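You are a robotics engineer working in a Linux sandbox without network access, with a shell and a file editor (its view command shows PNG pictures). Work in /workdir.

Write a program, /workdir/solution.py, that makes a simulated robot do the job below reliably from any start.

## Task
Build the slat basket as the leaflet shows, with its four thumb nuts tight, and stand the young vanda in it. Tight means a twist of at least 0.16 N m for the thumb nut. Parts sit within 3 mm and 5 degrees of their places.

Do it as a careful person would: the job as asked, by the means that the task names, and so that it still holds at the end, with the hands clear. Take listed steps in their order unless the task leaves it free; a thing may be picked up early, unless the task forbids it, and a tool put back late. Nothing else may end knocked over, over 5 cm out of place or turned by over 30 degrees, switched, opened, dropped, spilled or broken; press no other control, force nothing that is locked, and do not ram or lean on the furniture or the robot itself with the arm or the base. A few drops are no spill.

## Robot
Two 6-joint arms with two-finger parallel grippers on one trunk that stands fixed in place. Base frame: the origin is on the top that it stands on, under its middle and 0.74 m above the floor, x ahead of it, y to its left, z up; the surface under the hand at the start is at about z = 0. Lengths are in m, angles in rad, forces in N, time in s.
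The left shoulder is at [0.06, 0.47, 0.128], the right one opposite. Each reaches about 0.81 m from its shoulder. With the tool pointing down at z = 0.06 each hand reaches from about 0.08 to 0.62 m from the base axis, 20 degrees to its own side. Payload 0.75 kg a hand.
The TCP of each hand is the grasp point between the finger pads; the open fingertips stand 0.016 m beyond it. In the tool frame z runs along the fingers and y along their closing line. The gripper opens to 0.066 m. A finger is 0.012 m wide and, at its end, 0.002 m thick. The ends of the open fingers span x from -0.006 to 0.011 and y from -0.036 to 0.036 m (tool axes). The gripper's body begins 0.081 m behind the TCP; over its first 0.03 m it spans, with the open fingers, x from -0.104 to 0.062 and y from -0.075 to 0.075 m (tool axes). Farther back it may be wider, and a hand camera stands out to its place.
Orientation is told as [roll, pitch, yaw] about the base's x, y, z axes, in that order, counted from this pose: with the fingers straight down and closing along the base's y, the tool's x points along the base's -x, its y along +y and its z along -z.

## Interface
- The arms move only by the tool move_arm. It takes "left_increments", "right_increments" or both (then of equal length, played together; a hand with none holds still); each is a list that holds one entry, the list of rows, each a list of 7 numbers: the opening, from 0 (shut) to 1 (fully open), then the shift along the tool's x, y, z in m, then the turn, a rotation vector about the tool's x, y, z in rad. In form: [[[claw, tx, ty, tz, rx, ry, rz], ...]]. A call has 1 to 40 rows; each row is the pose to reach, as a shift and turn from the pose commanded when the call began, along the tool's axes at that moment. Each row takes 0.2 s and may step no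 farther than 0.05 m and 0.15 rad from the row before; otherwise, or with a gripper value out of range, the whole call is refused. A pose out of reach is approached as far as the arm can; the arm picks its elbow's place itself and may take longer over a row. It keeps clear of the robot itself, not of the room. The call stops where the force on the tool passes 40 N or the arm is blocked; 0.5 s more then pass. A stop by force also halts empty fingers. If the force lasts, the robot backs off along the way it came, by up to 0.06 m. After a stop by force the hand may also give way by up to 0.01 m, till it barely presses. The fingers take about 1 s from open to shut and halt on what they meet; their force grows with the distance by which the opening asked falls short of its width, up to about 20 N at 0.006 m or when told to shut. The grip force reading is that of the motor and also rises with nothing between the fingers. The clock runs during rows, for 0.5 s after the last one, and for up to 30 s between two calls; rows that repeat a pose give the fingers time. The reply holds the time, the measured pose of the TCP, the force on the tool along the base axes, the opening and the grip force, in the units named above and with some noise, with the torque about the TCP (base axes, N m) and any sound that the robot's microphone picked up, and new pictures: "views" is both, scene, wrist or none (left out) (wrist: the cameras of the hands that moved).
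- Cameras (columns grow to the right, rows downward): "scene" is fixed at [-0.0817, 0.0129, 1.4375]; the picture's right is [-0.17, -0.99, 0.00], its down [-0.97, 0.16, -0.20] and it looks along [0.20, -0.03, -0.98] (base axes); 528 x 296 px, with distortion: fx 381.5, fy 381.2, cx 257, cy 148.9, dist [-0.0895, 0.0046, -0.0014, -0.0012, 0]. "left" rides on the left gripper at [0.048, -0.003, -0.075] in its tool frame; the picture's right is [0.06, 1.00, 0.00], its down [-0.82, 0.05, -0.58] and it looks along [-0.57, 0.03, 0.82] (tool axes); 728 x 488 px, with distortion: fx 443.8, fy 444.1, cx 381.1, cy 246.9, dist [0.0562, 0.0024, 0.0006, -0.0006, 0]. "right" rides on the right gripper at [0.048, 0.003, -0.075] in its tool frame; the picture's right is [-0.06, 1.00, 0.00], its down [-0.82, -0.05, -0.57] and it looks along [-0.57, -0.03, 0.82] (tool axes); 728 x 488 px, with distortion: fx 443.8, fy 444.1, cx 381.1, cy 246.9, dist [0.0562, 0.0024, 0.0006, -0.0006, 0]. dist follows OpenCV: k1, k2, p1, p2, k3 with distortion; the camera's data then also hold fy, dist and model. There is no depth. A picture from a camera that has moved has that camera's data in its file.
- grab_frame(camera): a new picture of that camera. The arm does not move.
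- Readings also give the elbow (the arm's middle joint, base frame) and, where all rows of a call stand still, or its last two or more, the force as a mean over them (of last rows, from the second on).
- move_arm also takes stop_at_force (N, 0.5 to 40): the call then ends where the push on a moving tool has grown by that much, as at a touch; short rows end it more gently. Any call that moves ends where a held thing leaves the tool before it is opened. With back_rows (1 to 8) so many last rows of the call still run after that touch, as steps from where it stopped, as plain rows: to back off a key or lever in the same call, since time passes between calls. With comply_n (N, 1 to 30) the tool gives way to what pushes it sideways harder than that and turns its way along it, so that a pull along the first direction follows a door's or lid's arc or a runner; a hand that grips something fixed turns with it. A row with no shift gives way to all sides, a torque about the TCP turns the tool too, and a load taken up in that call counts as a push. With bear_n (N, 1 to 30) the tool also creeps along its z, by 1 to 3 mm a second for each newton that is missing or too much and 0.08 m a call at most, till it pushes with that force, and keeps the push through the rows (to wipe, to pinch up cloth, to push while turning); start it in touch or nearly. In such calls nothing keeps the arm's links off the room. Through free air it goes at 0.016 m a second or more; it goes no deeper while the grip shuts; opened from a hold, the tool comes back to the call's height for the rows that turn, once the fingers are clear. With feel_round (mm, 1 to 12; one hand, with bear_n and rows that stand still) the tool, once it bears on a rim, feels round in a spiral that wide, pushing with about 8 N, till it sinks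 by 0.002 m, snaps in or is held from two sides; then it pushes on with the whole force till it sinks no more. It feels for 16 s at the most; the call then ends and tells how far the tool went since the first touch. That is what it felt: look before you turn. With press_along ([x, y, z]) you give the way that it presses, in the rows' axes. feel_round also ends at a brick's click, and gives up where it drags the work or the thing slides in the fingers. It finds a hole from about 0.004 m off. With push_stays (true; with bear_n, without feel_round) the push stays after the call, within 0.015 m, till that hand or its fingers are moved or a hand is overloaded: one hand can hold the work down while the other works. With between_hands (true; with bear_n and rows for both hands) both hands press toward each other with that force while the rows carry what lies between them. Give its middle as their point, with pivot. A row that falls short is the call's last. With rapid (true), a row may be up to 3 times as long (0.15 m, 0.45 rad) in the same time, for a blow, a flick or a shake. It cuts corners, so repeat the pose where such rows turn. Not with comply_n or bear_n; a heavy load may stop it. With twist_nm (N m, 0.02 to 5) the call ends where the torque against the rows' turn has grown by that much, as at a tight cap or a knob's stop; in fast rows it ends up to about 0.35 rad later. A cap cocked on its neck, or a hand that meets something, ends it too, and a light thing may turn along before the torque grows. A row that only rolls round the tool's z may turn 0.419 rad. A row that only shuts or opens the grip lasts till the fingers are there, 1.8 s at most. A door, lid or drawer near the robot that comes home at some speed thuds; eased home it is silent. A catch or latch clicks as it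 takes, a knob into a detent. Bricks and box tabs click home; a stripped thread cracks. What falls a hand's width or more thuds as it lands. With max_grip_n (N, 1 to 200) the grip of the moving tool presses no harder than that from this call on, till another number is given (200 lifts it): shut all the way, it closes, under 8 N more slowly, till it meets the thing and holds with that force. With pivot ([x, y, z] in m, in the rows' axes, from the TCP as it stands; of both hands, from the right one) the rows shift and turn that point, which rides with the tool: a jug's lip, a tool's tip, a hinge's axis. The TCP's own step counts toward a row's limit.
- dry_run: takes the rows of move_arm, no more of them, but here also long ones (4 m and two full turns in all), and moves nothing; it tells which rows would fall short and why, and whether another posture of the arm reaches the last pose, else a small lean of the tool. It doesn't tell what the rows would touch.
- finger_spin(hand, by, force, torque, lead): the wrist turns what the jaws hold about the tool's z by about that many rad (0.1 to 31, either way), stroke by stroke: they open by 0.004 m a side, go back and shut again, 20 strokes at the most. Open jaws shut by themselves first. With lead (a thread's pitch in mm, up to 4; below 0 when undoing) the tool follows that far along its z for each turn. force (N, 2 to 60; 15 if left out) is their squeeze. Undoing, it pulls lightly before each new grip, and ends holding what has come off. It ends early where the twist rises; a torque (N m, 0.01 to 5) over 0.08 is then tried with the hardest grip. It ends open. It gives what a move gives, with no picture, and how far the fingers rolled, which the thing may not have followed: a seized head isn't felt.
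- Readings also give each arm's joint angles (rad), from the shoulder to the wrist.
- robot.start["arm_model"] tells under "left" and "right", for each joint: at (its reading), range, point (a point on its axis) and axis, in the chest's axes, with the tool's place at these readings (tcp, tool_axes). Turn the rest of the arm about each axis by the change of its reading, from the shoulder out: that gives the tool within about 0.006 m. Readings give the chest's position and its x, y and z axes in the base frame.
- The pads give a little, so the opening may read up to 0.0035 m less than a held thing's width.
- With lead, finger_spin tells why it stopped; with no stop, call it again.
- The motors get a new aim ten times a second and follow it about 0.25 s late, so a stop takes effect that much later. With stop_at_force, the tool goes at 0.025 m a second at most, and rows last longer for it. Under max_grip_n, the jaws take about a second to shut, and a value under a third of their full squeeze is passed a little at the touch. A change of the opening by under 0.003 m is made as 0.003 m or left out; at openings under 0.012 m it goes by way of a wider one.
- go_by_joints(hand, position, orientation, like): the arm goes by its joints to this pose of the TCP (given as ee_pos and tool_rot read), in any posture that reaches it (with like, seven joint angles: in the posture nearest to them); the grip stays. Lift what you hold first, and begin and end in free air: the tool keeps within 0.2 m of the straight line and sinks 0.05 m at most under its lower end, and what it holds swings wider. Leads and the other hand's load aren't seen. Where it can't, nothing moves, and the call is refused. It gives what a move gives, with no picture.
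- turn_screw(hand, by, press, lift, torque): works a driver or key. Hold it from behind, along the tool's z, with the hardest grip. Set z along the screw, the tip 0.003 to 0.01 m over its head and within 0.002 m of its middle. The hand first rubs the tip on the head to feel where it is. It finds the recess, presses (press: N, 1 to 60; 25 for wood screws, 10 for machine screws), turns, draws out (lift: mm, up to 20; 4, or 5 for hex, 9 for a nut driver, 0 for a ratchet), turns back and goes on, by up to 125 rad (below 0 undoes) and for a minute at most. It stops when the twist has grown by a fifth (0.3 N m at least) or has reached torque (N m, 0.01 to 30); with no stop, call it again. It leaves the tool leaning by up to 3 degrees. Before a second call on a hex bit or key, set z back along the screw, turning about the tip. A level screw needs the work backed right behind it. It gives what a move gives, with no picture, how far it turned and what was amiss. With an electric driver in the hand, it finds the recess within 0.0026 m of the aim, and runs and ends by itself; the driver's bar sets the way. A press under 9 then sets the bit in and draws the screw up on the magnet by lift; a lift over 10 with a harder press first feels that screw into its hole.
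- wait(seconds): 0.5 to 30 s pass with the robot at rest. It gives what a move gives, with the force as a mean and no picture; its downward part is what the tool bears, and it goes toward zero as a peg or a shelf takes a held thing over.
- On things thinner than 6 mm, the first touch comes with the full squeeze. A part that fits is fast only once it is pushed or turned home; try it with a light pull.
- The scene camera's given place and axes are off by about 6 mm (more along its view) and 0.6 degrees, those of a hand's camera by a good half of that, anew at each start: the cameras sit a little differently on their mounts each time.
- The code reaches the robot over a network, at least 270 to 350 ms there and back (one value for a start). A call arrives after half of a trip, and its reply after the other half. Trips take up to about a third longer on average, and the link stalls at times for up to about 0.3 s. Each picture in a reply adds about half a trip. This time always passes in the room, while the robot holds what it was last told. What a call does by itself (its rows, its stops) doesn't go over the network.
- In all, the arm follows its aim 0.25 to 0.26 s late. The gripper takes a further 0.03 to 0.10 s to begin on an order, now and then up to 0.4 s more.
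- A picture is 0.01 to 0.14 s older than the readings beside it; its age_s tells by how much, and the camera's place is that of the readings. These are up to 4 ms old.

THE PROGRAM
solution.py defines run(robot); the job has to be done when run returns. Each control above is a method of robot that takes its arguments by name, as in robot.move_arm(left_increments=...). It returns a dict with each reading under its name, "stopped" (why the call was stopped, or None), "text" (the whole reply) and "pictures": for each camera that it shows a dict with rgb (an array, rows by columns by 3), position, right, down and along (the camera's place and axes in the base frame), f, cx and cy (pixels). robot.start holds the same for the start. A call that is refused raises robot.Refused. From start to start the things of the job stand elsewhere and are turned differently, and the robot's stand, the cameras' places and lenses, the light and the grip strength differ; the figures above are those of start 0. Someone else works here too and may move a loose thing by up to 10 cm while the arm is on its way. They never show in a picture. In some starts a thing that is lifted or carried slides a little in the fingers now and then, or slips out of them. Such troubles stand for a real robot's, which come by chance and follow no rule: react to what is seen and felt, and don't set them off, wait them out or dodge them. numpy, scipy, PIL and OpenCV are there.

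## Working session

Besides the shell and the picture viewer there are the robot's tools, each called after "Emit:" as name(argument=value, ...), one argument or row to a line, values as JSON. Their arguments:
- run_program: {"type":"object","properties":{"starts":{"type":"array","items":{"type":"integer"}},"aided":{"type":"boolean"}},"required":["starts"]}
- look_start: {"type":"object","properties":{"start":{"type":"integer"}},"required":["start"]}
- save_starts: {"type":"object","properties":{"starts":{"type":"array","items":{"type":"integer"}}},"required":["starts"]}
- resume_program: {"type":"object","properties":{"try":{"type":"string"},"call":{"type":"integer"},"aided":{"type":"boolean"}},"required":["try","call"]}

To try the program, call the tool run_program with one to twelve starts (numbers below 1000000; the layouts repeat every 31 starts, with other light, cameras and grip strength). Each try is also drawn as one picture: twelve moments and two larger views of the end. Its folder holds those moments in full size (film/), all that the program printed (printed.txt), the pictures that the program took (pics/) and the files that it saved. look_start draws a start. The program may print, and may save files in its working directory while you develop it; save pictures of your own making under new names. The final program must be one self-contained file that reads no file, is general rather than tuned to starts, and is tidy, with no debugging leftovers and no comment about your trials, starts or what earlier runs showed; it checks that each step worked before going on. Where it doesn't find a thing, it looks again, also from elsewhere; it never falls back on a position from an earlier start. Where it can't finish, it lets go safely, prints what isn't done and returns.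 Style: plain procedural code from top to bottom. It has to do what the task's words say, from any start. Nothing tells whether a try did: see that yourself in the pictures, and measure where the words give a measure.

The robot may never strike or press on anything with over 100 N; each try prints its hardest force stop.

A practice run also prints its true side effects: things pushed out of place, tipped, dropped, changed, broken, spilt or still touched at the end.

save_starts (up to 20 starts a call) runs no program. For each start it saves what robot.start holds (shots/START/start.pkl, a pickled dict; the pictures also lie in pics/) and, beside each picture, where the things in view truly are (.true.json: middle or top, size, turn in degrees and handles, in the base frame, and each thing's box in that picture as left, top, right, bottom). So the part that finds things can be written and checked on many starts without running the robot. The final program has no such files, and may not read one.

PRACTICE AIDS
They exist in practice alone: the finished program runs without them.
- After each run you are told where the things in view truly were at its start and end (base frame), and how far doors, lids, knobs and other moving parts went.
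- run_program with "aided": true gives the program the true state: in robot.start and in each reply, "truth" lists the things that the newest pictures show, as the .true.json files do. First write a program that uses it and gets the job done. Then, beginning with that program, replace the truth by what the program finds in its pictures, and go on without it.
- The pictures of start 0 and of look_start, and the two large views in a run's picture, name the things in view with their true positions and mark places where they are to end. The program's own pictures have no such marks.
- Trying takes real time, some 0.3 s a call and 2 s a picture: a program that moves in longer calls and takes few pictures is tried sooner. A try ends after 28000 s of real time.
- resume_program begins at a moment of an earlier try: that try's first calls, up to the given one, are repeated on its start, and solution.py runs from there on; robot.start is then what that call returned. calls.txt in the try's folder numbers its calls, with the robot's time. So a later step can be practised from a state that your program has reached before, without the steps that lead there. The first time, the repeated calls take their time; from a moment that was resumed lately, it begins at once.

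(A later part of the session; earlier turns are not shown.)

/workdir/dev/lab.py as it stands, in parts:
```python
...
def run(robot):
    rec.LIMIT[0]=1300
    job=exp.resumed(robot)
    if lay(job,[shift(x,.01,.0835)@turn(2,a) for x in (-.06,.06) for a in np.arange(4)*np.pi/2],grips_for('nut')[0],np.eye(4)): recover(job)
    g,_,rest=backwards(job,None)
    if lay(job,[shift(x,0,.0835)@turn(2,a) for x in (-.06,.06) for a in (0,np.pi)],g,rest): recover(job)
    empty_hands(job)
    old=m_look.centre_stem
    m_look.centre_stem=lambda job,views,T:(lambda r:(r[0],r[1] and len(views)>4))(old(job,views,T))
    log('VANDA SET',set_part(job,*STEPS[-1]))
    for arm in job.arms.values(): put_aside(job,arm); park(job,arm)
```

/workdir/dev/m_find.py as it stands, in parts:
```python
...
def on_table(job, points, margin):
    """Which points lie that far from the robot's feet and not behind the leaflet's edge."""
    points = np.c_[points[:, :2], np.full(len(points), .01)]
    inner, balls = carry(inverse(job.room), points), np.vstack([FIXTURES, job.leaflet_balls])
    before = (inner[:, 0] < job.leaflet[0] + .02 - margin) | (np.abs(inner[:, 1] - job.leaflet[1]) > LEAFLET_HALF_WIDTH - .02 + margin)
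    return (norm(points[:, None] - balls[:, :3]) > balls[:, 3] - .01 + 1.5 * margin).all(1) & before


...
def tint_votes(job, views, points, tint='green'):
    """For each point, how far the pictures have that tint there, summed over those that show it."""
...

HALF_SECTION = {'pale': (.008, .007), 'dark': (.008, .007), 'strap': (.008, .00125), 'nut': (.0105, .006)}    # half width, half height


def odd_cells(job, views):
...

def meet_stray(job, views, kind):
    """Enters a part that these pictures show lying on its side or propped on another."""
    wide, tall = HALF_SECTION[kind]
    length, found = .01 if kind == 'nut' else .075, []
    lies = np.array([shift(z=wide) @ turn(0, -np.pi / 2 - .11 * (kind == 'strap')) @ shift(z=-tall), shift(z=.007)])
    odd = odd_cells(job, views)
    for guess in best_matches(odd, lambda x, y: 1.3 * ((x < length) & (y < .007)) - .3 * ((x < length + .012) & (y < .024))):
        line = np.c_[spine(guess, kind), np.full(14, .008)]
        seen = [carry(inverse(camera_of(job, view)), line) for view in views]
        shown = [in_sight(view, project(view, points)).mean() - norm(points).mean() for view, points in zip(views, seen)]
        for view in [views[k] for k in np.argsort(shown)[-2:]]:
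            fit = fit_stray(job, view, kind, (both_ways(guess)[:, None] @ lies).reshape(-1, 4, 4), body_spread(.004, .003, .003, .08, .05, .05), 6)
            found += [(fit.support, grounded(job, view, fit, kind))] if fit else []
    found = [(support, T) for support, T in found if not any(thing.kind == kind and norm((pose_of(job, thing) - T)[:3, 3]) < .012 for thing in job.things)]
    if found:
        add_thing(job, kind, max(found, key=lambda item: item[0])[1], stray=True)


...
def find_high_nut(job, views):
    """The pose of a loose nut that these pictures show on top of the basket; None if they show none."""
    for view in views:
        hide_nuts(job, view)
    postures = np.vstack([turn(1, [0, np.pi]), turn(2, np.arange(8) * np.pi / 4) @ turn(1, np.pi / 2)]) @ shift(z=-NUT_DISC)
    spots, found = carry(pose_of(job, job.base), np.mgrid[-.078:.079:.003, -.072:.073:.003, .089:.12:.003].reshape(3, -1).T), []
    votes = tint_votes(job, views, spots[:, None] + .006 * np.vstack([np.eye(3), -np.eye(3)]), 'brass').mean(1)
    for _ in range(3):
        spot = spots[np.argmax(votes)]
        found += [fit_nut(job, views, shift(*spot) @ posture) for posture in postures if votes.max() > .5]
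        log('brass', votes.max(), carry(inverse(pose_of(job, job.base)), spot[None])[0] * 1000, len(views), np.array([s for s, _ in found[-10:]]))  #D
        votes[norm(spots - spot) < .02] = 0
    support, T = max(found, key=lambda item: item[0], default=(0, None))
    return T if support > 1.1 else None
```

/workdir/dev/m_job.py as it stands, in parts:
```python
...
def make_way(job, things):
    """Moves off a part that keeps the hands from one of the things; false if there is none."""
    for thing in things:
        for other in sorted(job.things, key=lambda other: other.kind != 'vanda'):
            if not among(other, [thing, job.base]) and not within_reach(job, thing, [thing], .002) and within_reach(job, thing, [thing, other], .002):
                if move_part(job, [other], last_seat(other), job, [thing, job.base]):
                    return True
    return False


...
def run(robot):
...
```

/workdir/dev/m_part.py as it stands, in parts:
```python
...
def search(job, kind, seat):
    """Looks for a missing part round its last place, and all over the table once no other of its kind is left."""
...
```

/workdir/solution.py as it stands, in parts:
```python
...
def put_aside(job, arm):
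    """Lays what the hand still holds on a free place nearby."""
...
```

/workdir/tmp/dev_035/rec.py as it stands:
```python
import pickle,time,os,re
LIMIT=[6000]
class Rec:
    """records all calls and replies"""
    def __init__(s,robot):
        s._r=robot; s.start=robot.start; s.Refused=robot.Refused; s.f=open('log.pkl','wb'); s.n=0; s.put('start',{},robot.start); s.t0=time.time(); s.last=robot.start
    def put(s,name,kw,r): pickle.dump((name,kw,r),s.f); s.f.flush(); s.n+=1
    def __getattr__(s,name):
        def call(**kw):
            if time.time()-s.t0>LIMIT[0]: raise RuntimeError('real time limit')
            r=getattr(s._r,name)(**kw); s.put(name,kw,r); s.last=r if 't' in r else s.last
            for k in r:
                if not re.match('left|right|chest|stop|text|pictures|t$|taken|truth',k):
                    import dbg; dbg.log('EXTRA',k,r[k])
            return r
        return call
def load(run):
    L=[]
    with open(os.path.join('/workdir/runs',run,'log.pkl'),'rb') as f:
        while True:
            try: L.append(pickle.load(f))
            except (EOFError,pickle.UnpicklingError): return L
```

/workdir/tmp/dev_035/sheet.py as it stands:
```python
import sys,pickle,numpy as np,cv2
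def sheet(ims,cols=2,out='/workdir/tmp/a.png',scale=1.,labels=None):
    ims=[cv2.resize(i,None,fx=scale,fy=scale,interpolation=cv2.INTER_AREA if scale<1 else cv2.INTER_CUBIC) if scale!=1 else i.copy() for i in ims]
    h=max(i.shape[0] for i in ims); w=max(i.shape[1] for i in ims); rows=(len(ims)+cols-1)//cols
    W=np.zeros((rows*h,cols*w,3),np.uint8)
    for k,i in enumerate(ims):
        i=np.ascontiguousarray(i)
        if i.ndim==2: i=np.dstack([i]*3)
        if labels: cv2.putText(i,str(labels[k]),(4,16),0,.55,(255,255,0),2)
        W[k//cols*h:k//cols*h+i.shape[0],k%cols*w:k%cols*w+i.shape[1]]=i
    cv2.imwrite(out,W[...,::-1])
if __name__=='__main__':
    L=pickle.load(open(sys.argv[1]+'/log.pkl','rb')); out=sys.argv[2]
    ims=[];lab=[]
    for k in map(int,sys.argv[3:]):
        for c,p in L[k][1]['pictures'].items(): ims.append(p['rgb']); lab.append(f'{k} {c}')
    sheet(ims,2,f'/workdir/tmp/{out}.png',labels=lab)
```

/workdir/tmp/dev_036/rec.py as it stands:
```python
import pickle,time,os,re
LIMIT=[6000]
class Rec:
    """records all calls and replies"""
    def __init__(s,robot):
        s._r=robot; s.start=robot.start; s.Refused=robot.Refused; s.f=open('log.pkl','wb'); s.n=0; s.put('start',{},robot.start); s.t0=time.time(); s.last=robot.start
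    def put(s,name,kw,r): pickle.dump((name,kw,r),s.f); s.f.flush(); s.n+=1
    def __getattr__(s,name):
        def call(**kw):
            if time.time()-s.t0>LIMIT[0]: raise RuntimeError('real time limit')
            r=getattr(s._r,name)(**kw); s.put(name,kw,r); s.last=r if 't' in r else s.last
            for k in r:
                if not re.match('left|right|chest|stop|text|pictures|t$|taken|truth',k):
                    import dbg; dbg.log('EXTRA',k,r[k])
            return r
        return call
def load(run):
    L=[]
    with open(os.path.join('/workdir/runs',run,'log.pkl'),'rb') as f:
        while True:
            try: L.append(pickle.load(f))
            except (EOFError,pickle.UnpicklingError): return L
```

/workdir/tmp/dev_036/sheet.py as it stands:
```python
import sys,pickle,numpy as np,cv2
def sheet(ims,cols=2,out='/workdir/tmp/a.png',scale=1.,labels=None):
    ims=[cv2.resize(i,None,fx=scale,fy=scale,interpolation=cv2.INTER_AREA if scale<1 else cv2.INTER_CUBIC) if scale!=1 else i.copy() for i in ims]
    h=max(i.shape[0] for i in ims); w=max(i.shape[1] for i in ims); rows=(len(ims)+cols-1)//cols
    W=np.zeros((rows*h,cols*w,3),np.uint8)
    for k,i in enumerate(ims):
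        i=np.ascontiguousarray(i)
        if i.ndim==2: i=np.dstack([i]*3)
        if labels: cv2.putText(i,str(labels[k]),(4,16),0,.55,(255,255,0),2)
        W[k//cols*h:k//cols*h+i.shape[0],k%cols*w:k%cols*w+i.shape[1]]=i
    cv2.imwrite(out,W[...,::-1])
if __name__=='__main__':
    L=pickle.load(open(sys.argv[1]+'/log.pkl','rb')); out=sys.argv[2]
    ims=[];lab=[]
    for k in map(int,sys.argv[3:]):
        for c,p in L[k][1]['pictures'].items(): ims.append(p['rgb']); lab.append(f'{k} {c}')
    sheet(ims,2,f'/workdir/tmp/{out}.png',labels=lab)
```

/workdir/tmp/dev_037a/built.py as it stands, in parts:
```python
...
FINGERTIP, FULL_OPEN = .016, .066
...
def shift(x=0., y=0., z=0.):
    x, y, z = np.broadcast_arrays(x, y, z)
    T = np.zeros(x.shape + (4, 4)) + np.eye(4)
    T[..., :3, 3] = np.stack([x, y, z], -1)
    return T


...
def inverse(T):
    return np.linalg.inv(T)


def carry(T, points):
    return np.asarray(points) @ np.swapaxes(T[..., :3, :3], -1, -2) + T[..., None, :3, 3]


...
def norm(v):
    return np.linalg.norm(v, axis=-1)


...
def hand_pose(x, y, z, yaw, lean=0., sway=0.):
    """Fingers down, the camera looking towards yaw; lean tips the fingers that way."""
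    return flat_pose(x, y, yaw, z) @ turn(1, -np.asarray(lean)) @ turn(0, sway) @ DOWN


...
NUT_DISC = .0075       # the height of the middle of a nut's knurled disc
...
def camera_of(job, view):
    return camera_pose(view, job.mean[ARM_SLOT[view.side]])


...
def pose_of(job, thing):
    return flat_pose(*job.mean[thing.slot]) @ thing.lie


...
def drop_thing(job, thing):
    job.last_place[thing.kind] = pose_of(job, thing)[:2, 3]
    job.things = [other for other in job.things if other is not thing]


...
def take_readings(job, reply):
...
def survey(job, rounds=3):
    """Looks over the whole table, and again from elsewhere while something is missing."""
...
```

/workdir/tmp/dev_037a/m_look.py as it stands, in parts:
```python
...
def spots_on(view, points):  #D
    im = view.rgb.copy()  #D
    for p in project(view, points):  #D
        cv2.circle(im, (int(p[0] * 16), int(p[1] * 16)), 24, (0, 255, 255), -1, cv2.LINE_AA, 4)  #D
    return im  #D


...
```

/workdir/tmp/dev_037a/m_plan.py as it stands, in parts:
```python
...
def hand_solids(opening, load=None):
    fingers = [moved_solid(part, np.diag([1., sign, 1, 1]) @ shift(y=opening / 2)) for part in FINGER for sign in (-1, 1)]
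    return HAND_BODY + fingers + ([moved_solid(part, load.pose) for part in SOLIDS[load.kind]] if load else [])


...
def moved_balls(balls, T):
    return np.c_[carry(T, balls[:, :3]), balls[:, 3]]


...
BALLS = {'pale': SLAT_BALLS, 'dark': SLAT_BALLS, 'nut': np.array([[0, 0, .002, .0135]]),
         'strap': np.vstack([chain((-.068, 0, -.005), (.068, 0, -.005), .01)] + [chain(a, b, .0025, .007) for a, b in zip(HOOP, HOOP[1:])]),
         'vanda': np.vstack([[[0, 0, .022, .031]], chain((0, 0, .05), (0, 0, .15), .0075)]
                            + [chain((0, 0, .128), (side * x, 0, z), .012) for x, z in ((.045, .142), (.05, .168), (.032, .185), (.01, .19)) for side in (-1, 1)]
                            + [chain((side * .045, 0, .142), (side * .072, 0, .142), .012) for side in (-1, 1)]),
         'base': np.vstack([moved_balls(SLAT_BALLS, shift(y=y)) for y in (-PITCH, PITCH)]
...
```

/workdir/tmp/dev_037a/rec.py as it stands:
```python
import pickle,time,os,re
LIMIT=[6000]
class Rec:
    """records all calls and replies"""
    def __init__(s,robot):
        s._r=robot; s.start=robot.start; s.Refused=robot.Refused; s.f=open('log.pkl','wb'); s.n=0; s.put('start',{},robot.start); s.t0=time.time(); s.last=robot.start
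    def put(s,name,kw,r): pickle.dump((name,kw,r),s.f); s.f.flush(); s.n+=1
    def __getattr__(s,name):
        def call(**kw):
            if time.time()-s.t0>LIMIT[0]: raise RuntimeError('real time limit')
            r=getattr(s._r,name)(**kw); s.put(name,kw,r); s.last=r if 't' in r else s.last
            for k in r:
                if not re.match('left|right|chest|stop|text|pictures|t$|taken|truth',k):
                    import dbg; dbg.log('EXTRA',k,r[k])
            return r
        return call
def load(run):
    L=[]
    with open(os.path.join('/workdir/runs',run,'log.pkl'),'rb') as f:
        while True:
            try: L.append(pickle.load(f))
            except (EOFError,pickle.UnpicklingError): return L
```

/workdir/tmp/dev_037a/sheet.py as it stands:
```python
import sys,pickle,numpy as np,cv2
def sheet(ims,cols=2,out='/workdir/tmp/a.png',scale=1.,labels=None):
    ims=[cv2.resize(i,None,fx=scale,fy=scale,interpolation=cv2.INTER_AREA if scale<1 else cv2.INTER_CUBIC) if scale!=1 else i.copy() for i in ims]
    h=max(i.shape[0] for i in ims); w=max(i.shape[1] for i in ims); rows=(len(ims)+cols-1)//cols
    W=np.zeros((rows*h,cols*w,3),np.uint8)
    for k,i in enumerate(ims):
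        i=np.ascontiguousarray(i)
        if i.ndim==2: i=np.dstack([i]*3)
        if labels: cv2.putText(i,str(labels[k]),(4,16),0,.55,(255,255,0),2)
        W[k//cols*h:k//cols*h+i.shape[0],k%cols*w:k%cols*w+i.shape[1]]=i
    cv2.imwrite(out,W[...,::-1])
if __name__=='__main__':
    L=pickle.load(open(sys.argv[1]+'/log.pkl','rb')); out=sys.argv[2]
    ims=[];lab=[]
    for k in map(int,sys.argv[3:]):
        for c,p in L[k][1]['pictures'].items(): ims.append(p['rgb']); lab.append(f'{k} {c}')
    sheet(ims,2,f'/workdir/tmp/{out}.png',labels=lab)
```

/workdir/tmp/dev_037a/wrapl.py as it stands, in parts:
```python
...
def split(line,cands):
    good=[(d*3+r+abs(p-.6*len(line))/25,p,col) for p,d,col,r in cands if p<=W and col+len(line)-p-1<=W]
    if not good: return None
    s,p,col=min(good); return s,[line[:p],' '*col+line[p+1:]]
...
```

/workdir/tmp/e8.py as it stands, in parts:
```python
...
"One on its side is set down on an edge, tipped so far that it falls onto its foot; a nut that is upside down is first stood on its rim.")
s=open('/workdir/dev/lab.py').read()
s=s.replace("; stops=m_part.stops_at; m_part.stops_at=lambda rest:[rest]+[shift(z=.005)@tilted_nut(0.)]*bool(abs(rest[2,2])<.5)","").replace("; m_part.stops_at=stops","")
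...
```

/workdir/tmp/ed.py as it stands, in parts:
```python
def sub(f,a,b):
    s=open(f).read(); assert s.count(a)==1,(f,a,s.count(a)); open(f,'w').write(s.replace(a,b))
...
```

```bash
cd /workdir; grep "^33[5-9]\|^35[0-6]" runs/037_start58/dbg.txt | cut -c1-150; ls runs/037_start58/pics | head -60 | grep png | tr '\n' ' '; cat > tmp/y1.py <<'E'
import sys,pickle; sys.path.insert(0,'/workdir/dev')
import rec,numpy as np,cv2
from sheet import sheet
L=rec.load('037_start58'); ims=[]
for k,(n,kw,r) in enumerate(L):
    if 322+k in (336,337,338,354,355,356):
        for s,p in r['pictures'].items():
            im=p['rgb'].copy(); cv2.putText(im,f'{322+k} {s}',(5,25),0,.8,(255,255,0),2); ims.append(im)
sheet(ims,3,scale=.75)
E
python3 tmp/y1.py
```

```text
338 812s look round [285.7  34. ] 3 ['nut']
338 812s    stray fit
338 812s    stray fit 26 0.88 [-71.4  26.6  12.2] [ 85.9  16.5 -48.4]
338 812s    stray fit
338 812s    stray fit 27 0.70 [395.4 -57.2  10.2] [-1.5 99.9 -3.4]
338 812s    stray fit
338 812s    stray fit 31 0.74 [-62.7  23.7   6.2] [-2.6 -6.1 99.8]
338 812s    stray fit
338 812s    stray fit 30 0.73 [-61.3  23.    7.5] [ -2.6  -0.4 100. ]
338 812s NUTS [] [(False, array([ 71., 101.,   0.])), (False, array([197., 118.,   0.])), (False, array([480.,  38.,   0.])), (True, array([-68.,  26.
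338 812s NUTS [] [(False, array([ 71., 101.,   0.])), (False, array([197., 118.,   0.])), (False, array([480.,  38.,   0.])), (True, array([-68.,  26.
338 812s LAY 0.17
350 846s lowered [ 1.   1.2 11.4]
356 870s look round [285.4  23.7] 3 ['nut']
356 870s    stray fit 42 0.62 [280.7  84.7  15.7] [-97.3   4.2 -22.6]
356 870s    stray fit 50 0.52 [269.5  88.7   8.9] [97.6  4.7 21.1]
356 870s    stray fit 53 0.36 [263.5  83.7   4.4] [ 5.2  0.9 99.9]
356 870s    stray fit 79 0.29 [264.4  97.6  10. ] [ 13.3 -95.9 -25. ]
356 870s    stray fit
356 870s    stray fit 65 0.89 [512.  170.4  13.6] [47.9  2.7 87.7]
356 870s    stray fit 40 0.42 [276.8  78.5   9.9] [-46.7  88.4   0.1]
356 870s    stray fit 79 0.25 [260.9  96.6   8.6] [ 44.5 -89.1  -9.2]
356 870s NUTS [] [(False, array([197., 117.,   0.])), (False, array([480.,  38.,   0.])), (True, array([-68.,  26.,  16.])), (True, array([531., 174.,
356 870s NUTS [] [(False, array([197., 117.,   0.])), (False, array([480.,  38.,   0.])), (True, array([-68.,  26.,  16.])), (True, array([531., 174.,
372_left.png 373_left.png 374_left.png 379_left.png 380_left.png 387_left.png 388_left.png 389_left.png 391_right.png 392_right.png 397_right.png 398_right.png 406_left.png 407_left.png 408_left.png 410_right.png 411_right.png 412_right.png 414_right.png 419_right.png 420_right.png 426_right.png 427_right.png 428_right.png 432_left.png 437_left.png 446_left.png 448_left.png 449_left.png 450_left.png 
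```

View /workdir/tmp/a.png

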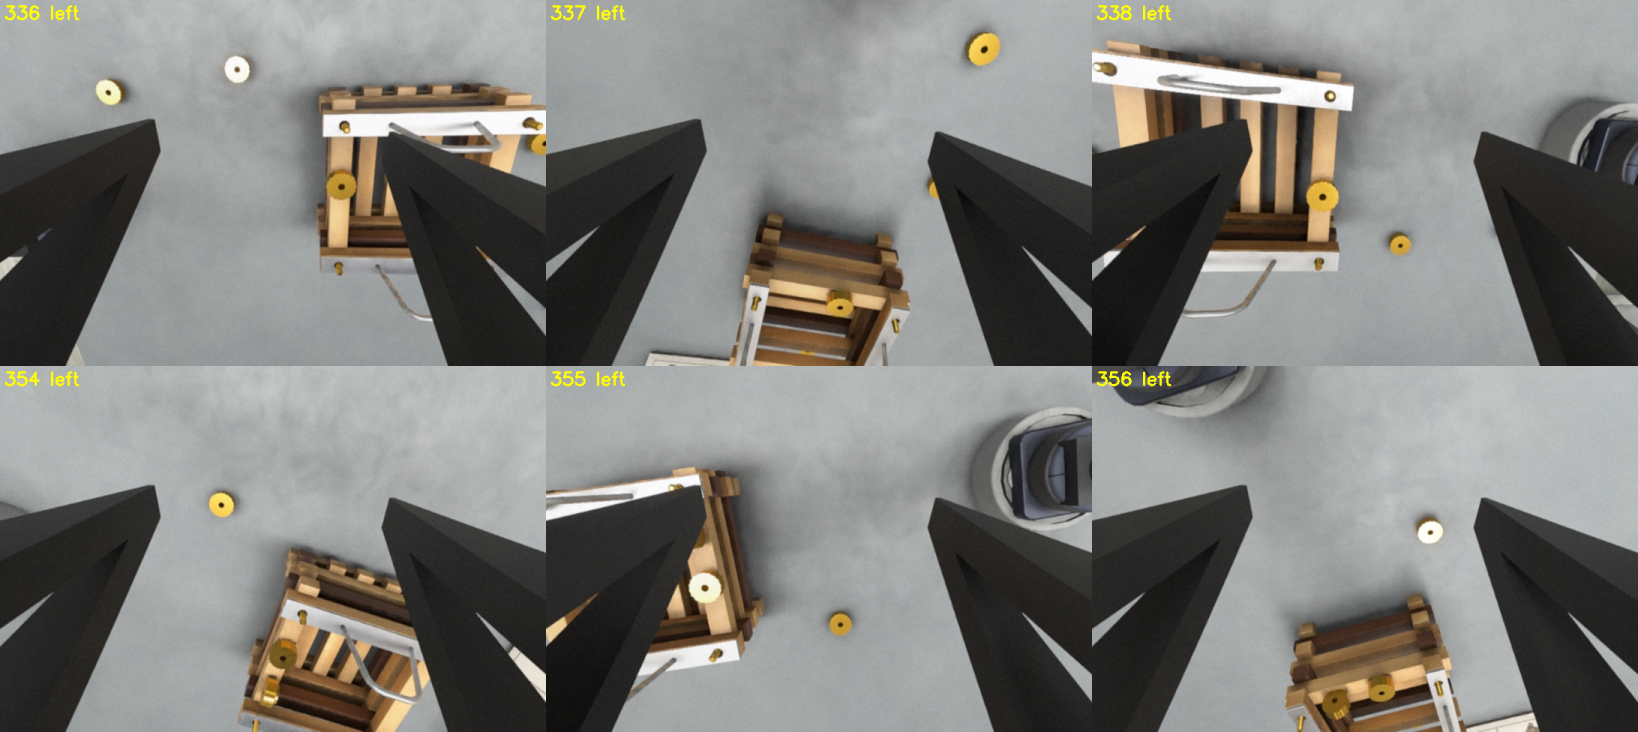

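```bash
cd /workdir; cat tmp/w6.py; cat > tmp/y2.py <<'E'
import sys,pickle,copy; sys.path.insert(0,'/workdir/dev')
from m_job import *
import rec,dbg,lab,exp,m_part,m_find
L=rec.load('037_start58')
class Fake:
    class Refused(Exception): pass
    def __init__(s): s.start=L[0][2]; s.k=0
    def __getattr__(s,name):
        def call(**kw):
            s.k+=1
            if s.k>35: raise SystemExit
            assert L[s.k][0]==name
            return L[s.k][2]
        return call
import os; os.makedirs('/workdir/tmp/replay',exist_ok=True); os.chdir('/workdir/tmp/replay')
exp.where=lambda robot:('034_start58',322)
old=m_part.meet_stray; sets=[]
def spy(job,views,kind):
    r=job.robot; job.robot=None; sets.append(copy.deepcopy((job,views))); job.robot=r
    pickle.dump(sets,open('/workdir/tmp/vhigh.pkl','wb')); old(job,views,kind)
m_part.meet_stray=spy
lab.run(Fake())
E
python3 tmp/y2.py; grep "NUTS" tmp/replay/dbg.txt | cut -c1-220
```

```text
import ast,collections,sys,pickle,importlib.util
t=ast.parse(open('/workdir/dev/built.py').read())
names=[n.id for s in t.body if isinstance(s,ast.Assign) for x in s.targets for n in ast.walk(x) if isinstance(n,ast.Name) and isinstance(n.ctx,ast.Store)]+[s.name for s in t.body if isinstance(s,ast.FunctionDef)]
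print([n for n,c in collections.Counter(names).items() if c>1])
spec=importlib.util.spec_from_file_location('b','/workdir/dev/built.py'); b=importlib.util.module_from_spec(spec); spec.loader.exec_module(b)
f=open('/workdir/runs/034_start58/log.pkl','rb')
class Done(Exception): pass
class R:
    Refused=type('Refused',(Exception,),{}); n=0; start=pickle.load(f)[2]
    def __getattr__(s,name):
        def call(**kw):
            s.n+=1
            if s.n>int(sys.argv[1]): raise Done
            n,k,r=pickle.load(f)
            if n!=name or k.get('views')!=kw.get('views'): print('differs at',s.n); raise Done
            return r
        return call
try: b.run(R())
except Done: print('replayed')
338 812s NUTS [] [(False, array([ 71., 101.,   0.])), (False, array([197., 118.,   0.])), (False, array([480.,  38.,   0.])), (True, array([-68.,  26.,  16.]))]
338 812s NUTS [] [(False, array([ 71., 101.,   0.])), (False, array([197., 118.,   0.])), (False, array([480.,  38.,   0.])), (True, array([-68.,  26.,  16.]))]
356 870s NUTS [] [(False, array([197., 117.,   0.])), (False, array([480.,  38.,   0.])), (True, array([-68.,  26.,  16.])), (True, array([531., 174.,   3.]))]
356 870s NUTS [] [(False, array([197., 117.,   0.])), (False, array([480.,  38.,   0.])), (True, array([-68.,  26.,  16.])), (True, array([531., 174.,   3.]))]
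```

```bash
cd /workdir; cat > tmp/y3.py <<'E'
import sys,pickle,copy; sys.path.insert(0,'/workdir/dev')
from m_job import *
import m_find
from sheet import sheet
m_find.log=lambda *a: a[0].startswith('   stray') or print('   ',*[np.round(x,2) if isinstance(x,(np.ndarray,float)) else x for x in a])
sets=pickle.load(open('/workdir/tmp/vhigh.pkl','rb')); ims=[]
for (job,V),ph in zip(sets,([-.068,.026,.016],[.531,.174,.003])):
    for v in V:
        ims.append(spots_on(v,carry(inverse(camera_of(job,v)),ph+.012*np.c_[np.cos(np.arange(12)/1.9),np.sin(np.arange(12)/1.9),np.zeros(12)])))
    ball=.004*np.vstack([np.eye(3),-np.eye(3)])
    print('phantom votes',tint_votes(job,V,np.array(ph)+ball+[0,0,.003],'brass').mean())
    for t in job.things:
        if t.kind=='nut': print('real votes',[tint_votes(job,[v],carry(pose_of(job,t),ball+[0,0,NUT_DISC]),'brass').mean().round(2) for v in V])
    T=find_high_nut(job,V); T is None or print((inverse(pose_of(job,job.base))@T)[:3,2:].T*1000)
sheet(ims,3,scale=.75)
E
python3 tmp/y3.py
```

```text
phantom votes 0.0
real votes [np.float64(0.99), np.float64(0.84), np.float64(0.0)]
real votes [np.float64(-0.95), np.float64(0.0), np.float64(0.98)]
real votes [np.float64(0.65), np.float64(-0.76), np.float64(0.0)]
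    brass 2.79 [-57.  12.  92.] 3 [2.4 0.  0.  0.  0.5 0.6 0.6 1.5 0.  0. ]
    brass 0.85 [-69.   6. 107.] 3 [0.4 0.  0.  0.  0.  0.  0.4 0.5 0.  0. ]
    brass 0.16 [72. 57. 95.] 3 [0.4 0.  0.  0.  0.  0.  0.4 0.5 0.  0. ]
[[-40.3  43.9 998.2]
 [-59.5  10.8  83.8]]
phantom votes -1.0
real votes [np.float64(0.93), np.float64(0.99), np.float64(-0.72)]
real votes [np.float64(0.0), np.float64(0.0), np.float64(-1.0)]
real votes [np.float64(0.0), np.float64(0.0), np.float64(0.0)]
    brass 2.49 [-63.  15.  98.] 3 [2.3 0.7 0.  0.  0.8 0.8 0.7 0.6 0.  0. ]
    brass 1.53 [-57. -30.  98.] 3 [0.7 0.  0.8 0.  0.  0.8 1.4 1.4 0.  0. ]
    brass 0.62 [54. -9. 92.] 3 [0 0 0 0 0 0 0 0 0 0]
[[ 14.4  12.7 999.8]
 [-64.5  12.9  87.7]]
```

View /workdir/tmp/a.png

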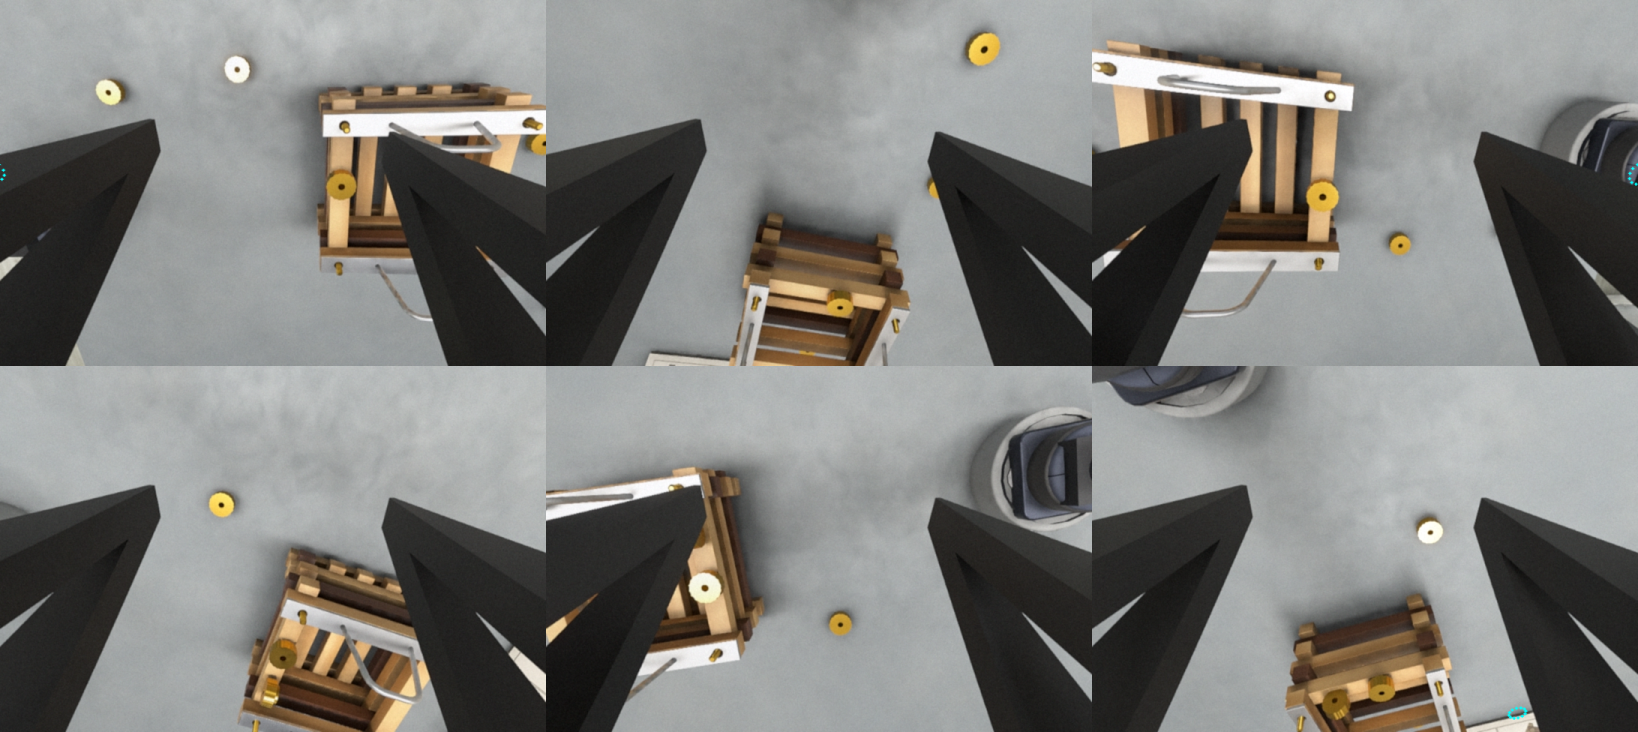

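```bash
cd /workdir; sed -n 1,58p dev/m_find.py; cat >> tmp/y3.py <<'E'
for (job,V),ph in zip(sets,([-.068,.026,.016],[.531,.174,.003])): print(on_table(job,np.array([ph[:2]]),0.),job.room[:2,3]+job.leaflet)
E
python3 tmp/y3.py | tail -2
```

```text
from m_move import *

# ---------------------------------------------------------------- finding loose things by their holes

TABLE_CORNER, TABLE_CELLS = np.array([-.12, -.68]), (840, 1360)    # a top view with 1 mm cells


def top_pixels(view, camera, z):
    rows, columns = TABLE_CELLS
    x, y = np.meshgrid(np.arange(3.5, rows, 8), np.arange(3.5, columns, 8), indexing='ij')
    points = np.dstack([x / 1000 + TABLE_CORNER[0], y / 1000 + TABLE_CORNER[1], np.full(x.shape, z)])
    seen = carry(inverse(camera), points)
    pixels = np.where((seen[..., 2:] > .3 * norm(seen)[..., None]) & (norm(seen)[..., None] < 2 * camera[2, 3]), project(view, seen), -1e4)
    return cv2.resize(pixels.astype(np.float32), (columns, rows))


def table_grey(job, views):
    x, y = np.mgrid[.05:.46:.008, -.45:.45:.008]
    colours = []
    for view in views:
        pixels = project(view, carry(inverse(camera_of(job, view)), np.dstack([x, y, 0 * x])))
        colours.append(sample(view.rgb, pixels)[in_sight(view, pixels)])
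    return np.median(np.vstack(colours), 0)


def on_table(job, points, margin):
    """Which points lie that far from the robot's feet and not behind the leaflet's edge."""
    points = np.c_[points[:, :2], np.full(len(points), .01)]
    inner, balls = carry(inverse(job.room), points), np.vstack([FIXTURES, job.leaflet_balls])
    before = (inner[:, 0] < job.leaflet[0] + .02 - margin) | (np.abs(inner[:, 1] - job.leaflet[1]) > LEAFLET_HALF_WIDTH - .02 + margin)
    return (norm(points[:, None] - balls[:, :3]) > balls[:, 3] - .01 + 1.5 * margin).all(1) & before


def patch(x_range, y_range):
    x, y = np.meshgrid(np.arange(*x_range, .03), np.arange(*y_range, .03))
    return np.c_[x.ravel(), y.ravel(), np.full(x.size, .01)]


def table_cells(job):
    cells = patch((-.08, .7), (-.63, .64))
    inner = carry(inverse(job.room), cells)
    reach = np.min([norm(cells[:, :2] - at[:2]) for at in SHOULDER.values()], 0)
    return cells[on_table(job, cells, .02) & (reach < .66) & (np.abs(inner[:, 1]) < ROOM_HALF_WIDTH - .05) & (inner[:, 0] < .28) & (np.abs(inner[:, :2]).max(1) > .08)]


def holes_in(view, camera):
    """Pixels of spots that are darker than all round them and about as large as the parts' holes."""
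    pixels = top_pixels(view, camera, .01)
    free = cv2.erode(cv2.remap((~view.masked).astype(np.uint8), pixels, None, cv2.INTER_NEAREST), np.ones((11, 11), np.uint8))
    x, y, w, h = cv2.boundingRect(free)
    if min(w, h) < 20:
        return np.zeros((0, 2))
    pixels, free = pixels[y:y + h, x:x + w], free[y:y + h, x:x + w]
    light = cv2.GaussianBlur(np.log(sample(view.rgb[..., 0].astype(np.float32), pixels) + 12), (0, 0), 1)
    around = [np.roll(light, (round(5 * np.cos(a)), round(5 * np.sin(a))), (0, 1)) for a in np.arange(12) * np.pi / 6]
    depth = cv2.GaussianBlur((np.min(around, 0) + np.mean(around, 0)) / 2 - light, (0, 0), 1)
    rows, columns = np.nonzero((depth == cv2.dilate(depth, np.ones((9, 9), np.uint8))) & (depth > .09) & (np.min(around, 0) - light > .07) & (free > 0))
    found = []
[ True] [0.5 0. ]
[ True] [0.5 0. ]
```

```bash
cd /workdir; cat > tmp/e6.py <<'E'
import sys; sys.path.insert(0,'/workdir/tmp')
from ed import *
sub(F,"    # half width, half height\n","    # half width, half height\nNUT_BALL = .006 * np.vstack([np.eye(3), -np.eye(3)])\n")
sub(F,"spots[:, None] + .006 * np.vstack([np.eye(3), -np.eye(3)]), 'brass'","spots[:, None] + NUT_BALL, 'brass'")
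sub(F,'''def meet_stray(job, views, kind):''','''def new_stray(job, views, T, kind):
    """Whether a part fitted at T is not known yet and, if it is a nut, shows as brass in any of the pictures."""
    known = any(thing.kind == kind and norm((pose_of(job, thing) - T)[:3, 3]) < .012 for thing in job.things)
    ball = carry(T, NUT_BALL + [0, 0, NUT_DISC])
    return not known and (kind != 'nut' or any(tint_votes(job, [view], ball, 'brass').mean() > 0 for view in views))


def meet_stray(job, views, kind):''')
sub(F,"if not any(thing.kind == kind and norm((pose_of(job, thing) - T)[:3, 3]) < .012 for thing in job.things)]","if new_stray(job, views, T, kind)]")
sub(J,'''            for thing in things:
                drop_thing(job, thing)
''','''            for thing in things:
                drop_thing(job, thing)
            if things:
                survey(job)
''')
E
python3 tmp/e6.py; sed -n '/^def fetch/,/^def clear_corners/p' dev/m_job.py; grep -l TOPPLED runs/*/dbg.txt; grep -h "TOPPLED\|NUT NOW\|look round" runs/035_start*/dbg.txt | cut -c1-170 | head -40
```

```text
def fetch(job, kind, seat):
    """Gets a part of this kind into a hand that can bring it to its seat; gives the plan for that."""
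    dead_ends = 0
    for _ in range(12):
        if not empty_hands(job) or job.clock > PATIENCE:
            return None
        if kind in missing(job):
            search(job, kind, seat)
        plan, things = plan_part(job, kind, seat), [thing for thing in job.things if thing.kind == kind]
        if plan:
            log('PLAN', kind, len(job.placed), plan.arm.side, plan.thing.name, plan.cost, 'grip', plan.grip[:3, 3] * 1000, 'axis', plan.grip[:3, 2] * 100, 'drop', plan.drop * 1000)  #D
            if take(job, plan):
                return plan
        elif not move_part(job, things, seat, job) and not make_way(job, things):
            dead_ends += 1
            if dead_ends > 2:
                break
            for thing in things:
                drop_thing(job, thing)
            if things:
                survey(job)
    return None


def clear_corners(job):
runs/035_start100/dbg.txt
runs/035_start101/dbg.txt
runs/035_start102/dbg.txt
runs/035_start103/dbg.txt
runs/035_start104/dbg.txt
runs/035_start106/dbg.txt
70 274s TOPPLED [160. -40.] [(array([154., -44.,  11.]), 134.0, 90)]
74 295s look round [160. -40.] 3 ['nut']
74 295s NUT NOW [[735.1 677.6  22.3]
89 338s NUT NOW [[   0.    0. 1000.]
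58 215s TOPPLED [160. -40.] []
61 230s look round [160. -40.] 3 ['nut']
61 230s NUT NOW [[ 388.6 -920.2  -47.6]
76 271s NUT NOW [[   0.    0. 1000.]
64 244s TOPPLED [100. -40.] []
67 258s look round [100. -40.] 3 ['pale']
67 258s NUT NOW [[   0.     0.  1000. ]
69 269s NUT NOW [[   -5.3     1.8 -1000. ]
81 296s NUT NOW [[1000.     0.     0. ]
96 335s NUT NOW [[   0.    0. 1000.]
112 387s TOPPLED [140. -20.] [(array([140., -19.,  11.]), -67.0, 90)]
116 407s look round [140. -20.] 3 ['pale', 'nut']
116 407s NUT NOW [[922.8 385.   17.2]
130 440s NUT NOW [[   0.    0. 1000.]
54 190s TOPPLED [140.  20.] []
57 205s look round [140.  20.] 3 ['nut']
57 205s NUT NOW [[999.8 -15.3 -14.1]
72 246s NUT NOW [[   0.    0. 1000.]
66 236s TOPPLED [100.  40.] [(array([98., 42., 11.]), -90.0, 90)]
69 251s look round [100.  40.] 3 ['nut']
69 251s NUT NOW [[999.9 -11.8  12.6]
84 296s NUT NOW [[   0.    0. 1000.]
53 196s TOPPLED [100.  20.] [(array([102.,  19.,  11.]), -89.0, 90)]
56 212s look round [100.  20.] 3 ['nut']
56 212s NUT NOW [[999.9   7.3  -9.1]
71 253s NUT NOW [[   0.    0. 1000.]
```

```bash
cd /workdir; cat > tmp/y4.py <<'E'
import sys,pickle,copy,glob,re; sys.path.insert(0,'/workdir/dev')
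from m_job import *
import m_find,rec,m_est,m_move
m_find.log=m_est.log=m_move.log=lambda *a: None
for s in (100,101,102,103,104,106):
    run=f'035_start{s}'; L=rec.load(run); job=pickle.load(open(glob.glob(f'/workdir/runs/{run}/job_*_p0.pkl')[0],'rb'))
    txt=open(f'/workdir/runs/{run}/dbg.txt').read()
    n=int(re.search(r'\n(\d+) \d+s look round',txt).group(1)); m=re.search(r'NUT NOW \[\[(.*?)\]\n \[(.*?)\]',txt); at=np.array(m.group(2).split(),float)/1000
    V=[]
    for k in range(n-2,n+1):
        take_readings(job,L[k][2]); V+=[job.arms[side].view for side in L[k][2]['pictures']]
    job.things=[t for t in job.things if not (t.kind=='nut')]
    ax=np.array(m.group(1).split(),float)/1000
    print(s,len(V),at*1000,[tint_votes(job,[v],at+ax*NUT_DISC+NUT_BALL,'brass').mean().round(2) for v in V])
sets=pickle.load(open('/workdir/tmp/vhigh.pkl','rb'))
for job,V in sets:
    n=len(job.things); meet_stray(job,V,'nut'); print('added',len(job.things)-n)
E
python3 tmp/y4.py
```

```text
100 2 [153.4 -45.3  11.2] [np.float64(0.56), np.float64(0.6)]
101 3 [155.7 -36.5  11.9] [np.float64(0.89), np.float64(0.67), np.float64(0.84)]
102 3 [100.3 -38.7   0. ] [np.float64(0.86), np.float64(0.78), np.float64(0.56)]
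103 3 [134.4  15.   11.5] [np.float64(0.76), np.float64(0.91), np.float64(0.7)]
104 3 [92.6 43.4 11.3] [np.float64(0.74), np.float64(0.7), np.float64(0.74)]
106 3 [93.9 20.3 11.4] [np.float64(0.65), np.float64(0.86), np.float64(0.79)]
added 0
added 0
```

```bash
cd /workdir; python3 - <<'E'
s=open('dev/lab.py').read()
i=s.index("    old=m_look.centre_stem"); j=s.index("    for arm in job.arms.values(): put_aside(job,arm); park")
open('dev/lab.py','w').write(s[:i]+s[j:].replace("","")); 
E
sed -i 's/rec.LIMIT\[0\]=1300/rec.LIMIT[0]=700/' dev/lab.py; tail -12 dev/lab.py; python3 dev/build.py | grep -v "unused local"; cp tmp/labsol.py solution.py
```

```text
def recover(job):
    for k in range(2):
        if 'nut' in missing(job): search(job,'nut',NUT_SEATS[2])
        log('NUTS',missing(job),[(t.stray,(pose_of(job,t)[:3,3]*1000).round()) for t in job.things if t.kind=='nut'])
def run(robot):
    rec.LIMIT[0]=700
    job=exp.resumed(robot)
    if lay(job,[shift(x,.01,.0835)@turn(2,a) for x in (-.06,.06) for a in np.arange(4)*np.pi/2],grips_for('nut')[0],np.eye(4)): recover(job)
    g,_,rest=backwards(job,None)
    if lay(job,[shift(x,0,.0835)@turn(2,a) for x in (-.06,.06) for a in (0,np.pi)],g,rest): recover(job)
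    empty_hands(job)
    for arm in job.arms.values(): put_aside(job,arm); park(job,arm)
unused globals ['layer_seats', 'rod_shape']
twice []
2441 lines
```

Emit:
resume_program(
  try="034_start58",
  call=322,
)

```text
start 58: the program ran to its end; ended at 1073 s after 87 calls; force stops 0; side effects: none; picture: runs/038_start58/film.png
truly, at the start (base frame, m): dark slat middle [0.443, -0.257, 0.007], turned 44.0 degrees; dark slat middle [0.434, -0.145, 0.007], turned 7.0 degrees; pale slat middle [0.437, 0.248, 0.007], turned 6.0 degrees; pale slat middle [0.295, 0.405, 0.007], turned 116.0 degrees; pale slat middle [0.27, 0.206, 0.007], turned -1.0 degrees; pale slat middle [0.263, -0.162, 0.007], turned 2.0 degrees; dark slat middle [0.406, 0.301, 0.007], turned -2.0 degrees; dark slat middle [0.283, 0.158, 0.007], turned 179.0 degrees; pale slat middle [0.422, 0.391, 0.007], turned 154.0 degrees; pale slat middle [0.227, -0.219, 0.007], turned 2.0 degrees; pale slat middle [0.22, -0.085, 0.007], turned 0.0 degrees; pale slat middle [0.266, 0.24, 0.007], turned 0.0 degrees; hanger strap middle [0.192, 0.384, 0.03], turned 102.0 degrees; hanger strap middle [0.266, -0.294, 0.03], turned -25.0 degrees; young vanda middle [0.471, -0.388, 0.1], turned 4.0 degrees; thumb nut middle [0.464, 0.158, 0.006], turned -146.0 degrees
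truly, at the end (base frame, m): dark slat middle [0.285, 0.022, 0.021], turned 88.0 degrees; dark slat middle [0.344, -0.039, 0.063], turned 178.0 degrees; pale slat middle [0.404, 0.02, 0.077], turned -91.0 degrees; pale slat middle [0.347, 0.081, 0.035], turned -1.0 degrees; pale slat middle [0.343, -0.04, 0.09], turned 179.0 degrees; pale slat middle [0.286, 0.023, 0.049], turned 89.0 degrees; dark slat middle [0.405, 0.019, 0.021], turned -91.0 degrees; dark slat middle [0.346, 0.081, 0.063], turned 178.0 degrees; pale slat middle [0.405, 0.02, 0.049], turned 89.0 degrees; pale slat middle [0.343, -0.039, 0.035], turned 179.0 degrees; pale slat middle [0.286, 0.023, 0.077], turned 89.0 degrees; pale slat middle [0.346, 0.081, 0.09], turned -1.0 degrees; hanger strap middle [0.346, 0.081, 0.128], turned -2.0 degrees; hanger strap middle [0.344, -0.039, 0.127], turned -1.0 degrees; young vanda middle [0.471, -0.388, 0.1], turned 4.0 degrees; thumb nut middle [0.322, 0.031, 0.034], turned 42.0 degrees
```

```bash
cd /workdir; cp tmp/built_036.py solution.py; grep -v "stray fit\|basket fit\|  aim\|change" runs/038_start58/dbg.txt | cut -c1-220; ls runs/038_start58 | grep jpg | tr '\n' ' '
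```

```text
322 770s LAY 0.00
324 777s bore 1.00 0.67
324 777s take left nut 8 True [-0.1  0.1 33.3]
327 782s lowered [ 0.3 -1.3  0.5]
328 784s gripped 21.30
329 786s held 45 0.82 [ 0.2  0.1 -0.8  7.2 -4.4 -1.7] 1
330 791s held 46 0.87 [-0.   0.1  0.1 -0.1  0.5  0. ] 1
333 796s lowered [-0.2  0.6  0.1]
338 812s look round [285.7  34. ] 3 ['nut']
343 832s brass 2.86 [-60.   9.  95.] 5 [3.  0.6 0.  1.9 0.  0.  0.9 1.1 0.  0. ]
343 832s brass 0.00 [-78.   3.  89.] 5 [3.  0.6 0.  1.9 0.  0.  0.9 1.1 0.  0. ]
343 832s brass 0.00 [-78. -15.  89.] 5 [3.  0.6 0.  1.9 0.  0.  0.9 1.1 0.  0. ]
343 832s move ('left', 'nut', 22, np.float64(1.5), array([160.,  40.]), array([ 1.5,  0. , 18.5]), array([ 0.,  0., -1.]))
345 846s bore 0.98 0.59
345 846s take left nut 22 True [ 0.  -0.2 16.9]
348 851s lowered [ 1.1 -0.8 -0.6]
349 853s gripped 21.60
350 855s STOPPED stopped in row 7 (left hand): the held thing left the tool; the commanded pose is now the measured one M [-21.  -3.   1.] lead [ -3.3 -30.7 -12.4   1.3  -4.9   1.7] 0.19 []
352 857s LOST nut 0.00 [287.5  34.8 150.3]
352 857s NUTS ['nut'] [(False, array([ 71., 101.,   0.])), (False, array([197., 117.,   0.])), (False, array([480.,  38.,   0.]))]
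355 870s look round [287.5  34.8] 3 ['nut']
361 896s brass -0.32 [ 57. -12.  89.] 5 []
361 896s brass 0.00 [ 39. -18.  89.] 5 []
361 896s brass 0.00 [ 21. -24.  89.] 5 []
361 896s NUTS ['nut'] [(False, array([ 71., 101.,   0.])), (False, array([197., 117.,   0.])), (False, array([480.,  38.,   0.]))]
361 896s LAY 0.17
364 910s bore 1.00 0.50
364 910s take right nut 16 True [ -0.2   0.  -68.4]
367 915s lowered [ 0.6 -0.3  1. ]
368 916s gripped 20.40
373 929s lowered [0.1 0.3 0.6]
380 956s look round [278.5  23.9] 3 ['nut']
385 981s brass 3.02 [-63.   0. 101.] 5 [1.  0.  0.6 0.  0.  0.  2.  0.7 0.  0. ]
385 981s brass 0.00 [-78. -12.  98.] 5 [1.  0.  0.6 0.  0.  0.  2.  0.7 0.  0. ]
385 981s brass 0.00 [-78. -30.  92.] 5 [1.  0.  0.6 0.  0.  0.  2.  0.7 0.  0. ]
385 981s move ('left', 'nut', 24, np.float64(3.1651633359121614), array([100., -20.]), array([  1.5, -13.5,   6. ]), array([ 0.,  1., -0.]))
386 992s bore 0.45 0.41
386 992s take left nut 24 False [ 0. -0.  0.]
386 992s NUTS ['nut'] [(False, array([197., 117.,   0.])), (False, array([480.,  38.,   0.])), (np.False_, array([285.,  24.,   0.]))]
389 1006s look round [283.3  23.5] 3 ['nut']
394 1031s brass 3.38 [-63.   0. 101.] 5 [1.1 0.  1.1 0.  0.  0.7 3.5 0.7 0.  0. ]
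394 1031s brass 0.50 [ 57. -15.  89.] 5 [1.1 0.  1.1 0.  0.  0.7 3.5 0.7 0.  0. ]
394 1031s brass 0.37 [60. 12. 89.] 5 [1.1 0.  1.1 0.  0.  0.7 3.5 0.7 0.  0. ]
394 1031s move ('left', 'nut', 25, np.float64(2.1897124288702363), array([100., -40.]), array([ -1.5, -13.5,   6. ]), array([ 0.,  1., -0.]))
395 1042s bore 0.38 0.41
395 1042s take left nut 25 True [4.7 0.6 2.3]
398 1048s lowered [ 0.5 -1.   1.1]
399 1050s gripped 11.70
404 1061s lowered [-2.   0.1 -0. ]
408 1068s NUTS [] [(False, array([197., 117.,   0.])), (False, array([480.,  37.,   0.])), (np.False_, array([285.,  24.,   0.])), (np.False_, array([100., -40.,   0.]))]
dbg_0323_basket.jpg dbg_0329_held.jpg dbg_0330_held.jpg dbg_0339_basket.jpg dbg_0340_basket.jpg dbg_0341_basket.jpg dbg_0342_basket.jpg dbg_0343_basket.jpg dbg_0345_stray.jpg dbg_0356_basket.jpg dbg_0357_basket.jpg dbg_0359_basket.jpg dbg_0360_basket.jpg dbg_0361_basket.jpg dbg_0363_basket.jpg dbg_0381_basket.jpg dbg_0382_basket.jpg dbg_0383_basket.jpg dbg_0384_basket.jpg dbg_0385_basket.jpg dbg_0390_basket.jpg dbg_0391_basket.jpg dbg_0392_basket.jpg dbg_0393_basket.jpg dbg_0394_basket.jpg dbg_0395_stray.jpg 
```

```bash
cd /workdir; cat > tmp/y5.py <<'E'
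import sys,time,glob,pickle; sys.path.insert(0,'/workdir/dev')
from m_job import *
import m_plan
job=pickle.load(open(glob.glob('/workdir/runs/034_start58/job_*_p17.pkl')[0],'rb'))
balls=np.vstack([BALLS['base']]+[moved_balls(BALLS[k],s) for k,s in job.placed]); balls=balls[balls[:,2]>.03]
def gap(poses,opening):
    solids=hand_solids(opening); planes=np.array([s[0] for s in solids],np.float32)
    local=carry(inverse(poses),balls[:,:3]).astype(np.float32)
    beyond=[np.maximum(*[local@planes[:,j,:3].T+planes[:,j,3] for j in (k,k+1)]) for k in (0,2,4)]
    d=np.sqrt(sum(np.maximum(b,0)**2 for b in beyond))+np.minimum(np.max(beyond,0),0)-balls[:,3:]
    return d.min((1,2)),d.min(1).argmin(1)
yaw,lean,sway=(a.ravel() for a in np.meshgrid(np.arange(48)*np.pi/24,np.arange(-.3,.31,.1),[-.15,0,.15]))
for x,y in ((0,0),(.022,-.01),(.029,.025),(0,.03),(.04,0),(.04,.04),(0,.04)):
    G=hand_pose(x,y,.028+.003+FINGERTIP,yaw,lean,sway)
    G[:,:3,3]+=np.array([x,y,.031])-carry(G,np.array([[.0035,0,FINGERTIP]]))[:,0]
    g,w=gap(G,.029); g2=np.min([gap(G@shift(z=-d),.029)[0] for d in (.01,.02,.035,.05)],0); gg=np.minimum(g,g2); k=np.argmax(gg)
    print(x,y,'best',round(gg[k]*1000,1),'yaw',np.degrees(yaw[k]).round(),lean[k].round(2),sway[k],'solid',w[k],'n>0',(gg>0).sum())
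E
python3 tmp/y5.py; cat > tmp/y1.py <<'E'
import sys,pickle; sys.path.insert(0,'/workdir/dev')
import rec,numpy as np,cv2
from sheet import sheet
L=rec.load('038_start58'); ims=[]
for k,(n,kw,r) in enumerate(L):
    if 322+k in (345,350,351,352,357,386,395,400,401):
        for s,p in r['pictures'].items():
            im=p['rgb'].copy(); cv2.putText(im,f'{322+k} {s}',(5,25),0,.8,(255,255,0),2); ims.append(im)
sheet(ims,3,scale=.7)
E
python3 tmp/y1.py; grep -h "LOST\|STOPPED" runs/034_start58/dbg.txt
```

```text
0 0 best -3.1 yaw 45.0 0.0 0.0 solid 6 n>0 0
0.022 -0.01 best -4.0 yaw 307.0 0.3 0.15 solid 3 n>0 0
0.029 0.025 best -7.4 yaw 68.0 0.3 -0.15 solid 3 n>0 0
0 0.03 best -4.1 yaw 68.0 0.3 0.0 solid 6 n>0 0
0.04 0 best -10.0 yaw 142.0 -0.3 -0.15 solid 0 n>0 0
0.04 0.04 best -11.4 yaw 278.0 -0.3 -0.15 solid 6 n>0 0
0 0.04 best -4.0 yaw 90.0 0.3 -0.15 solid 3 n>0 0
```

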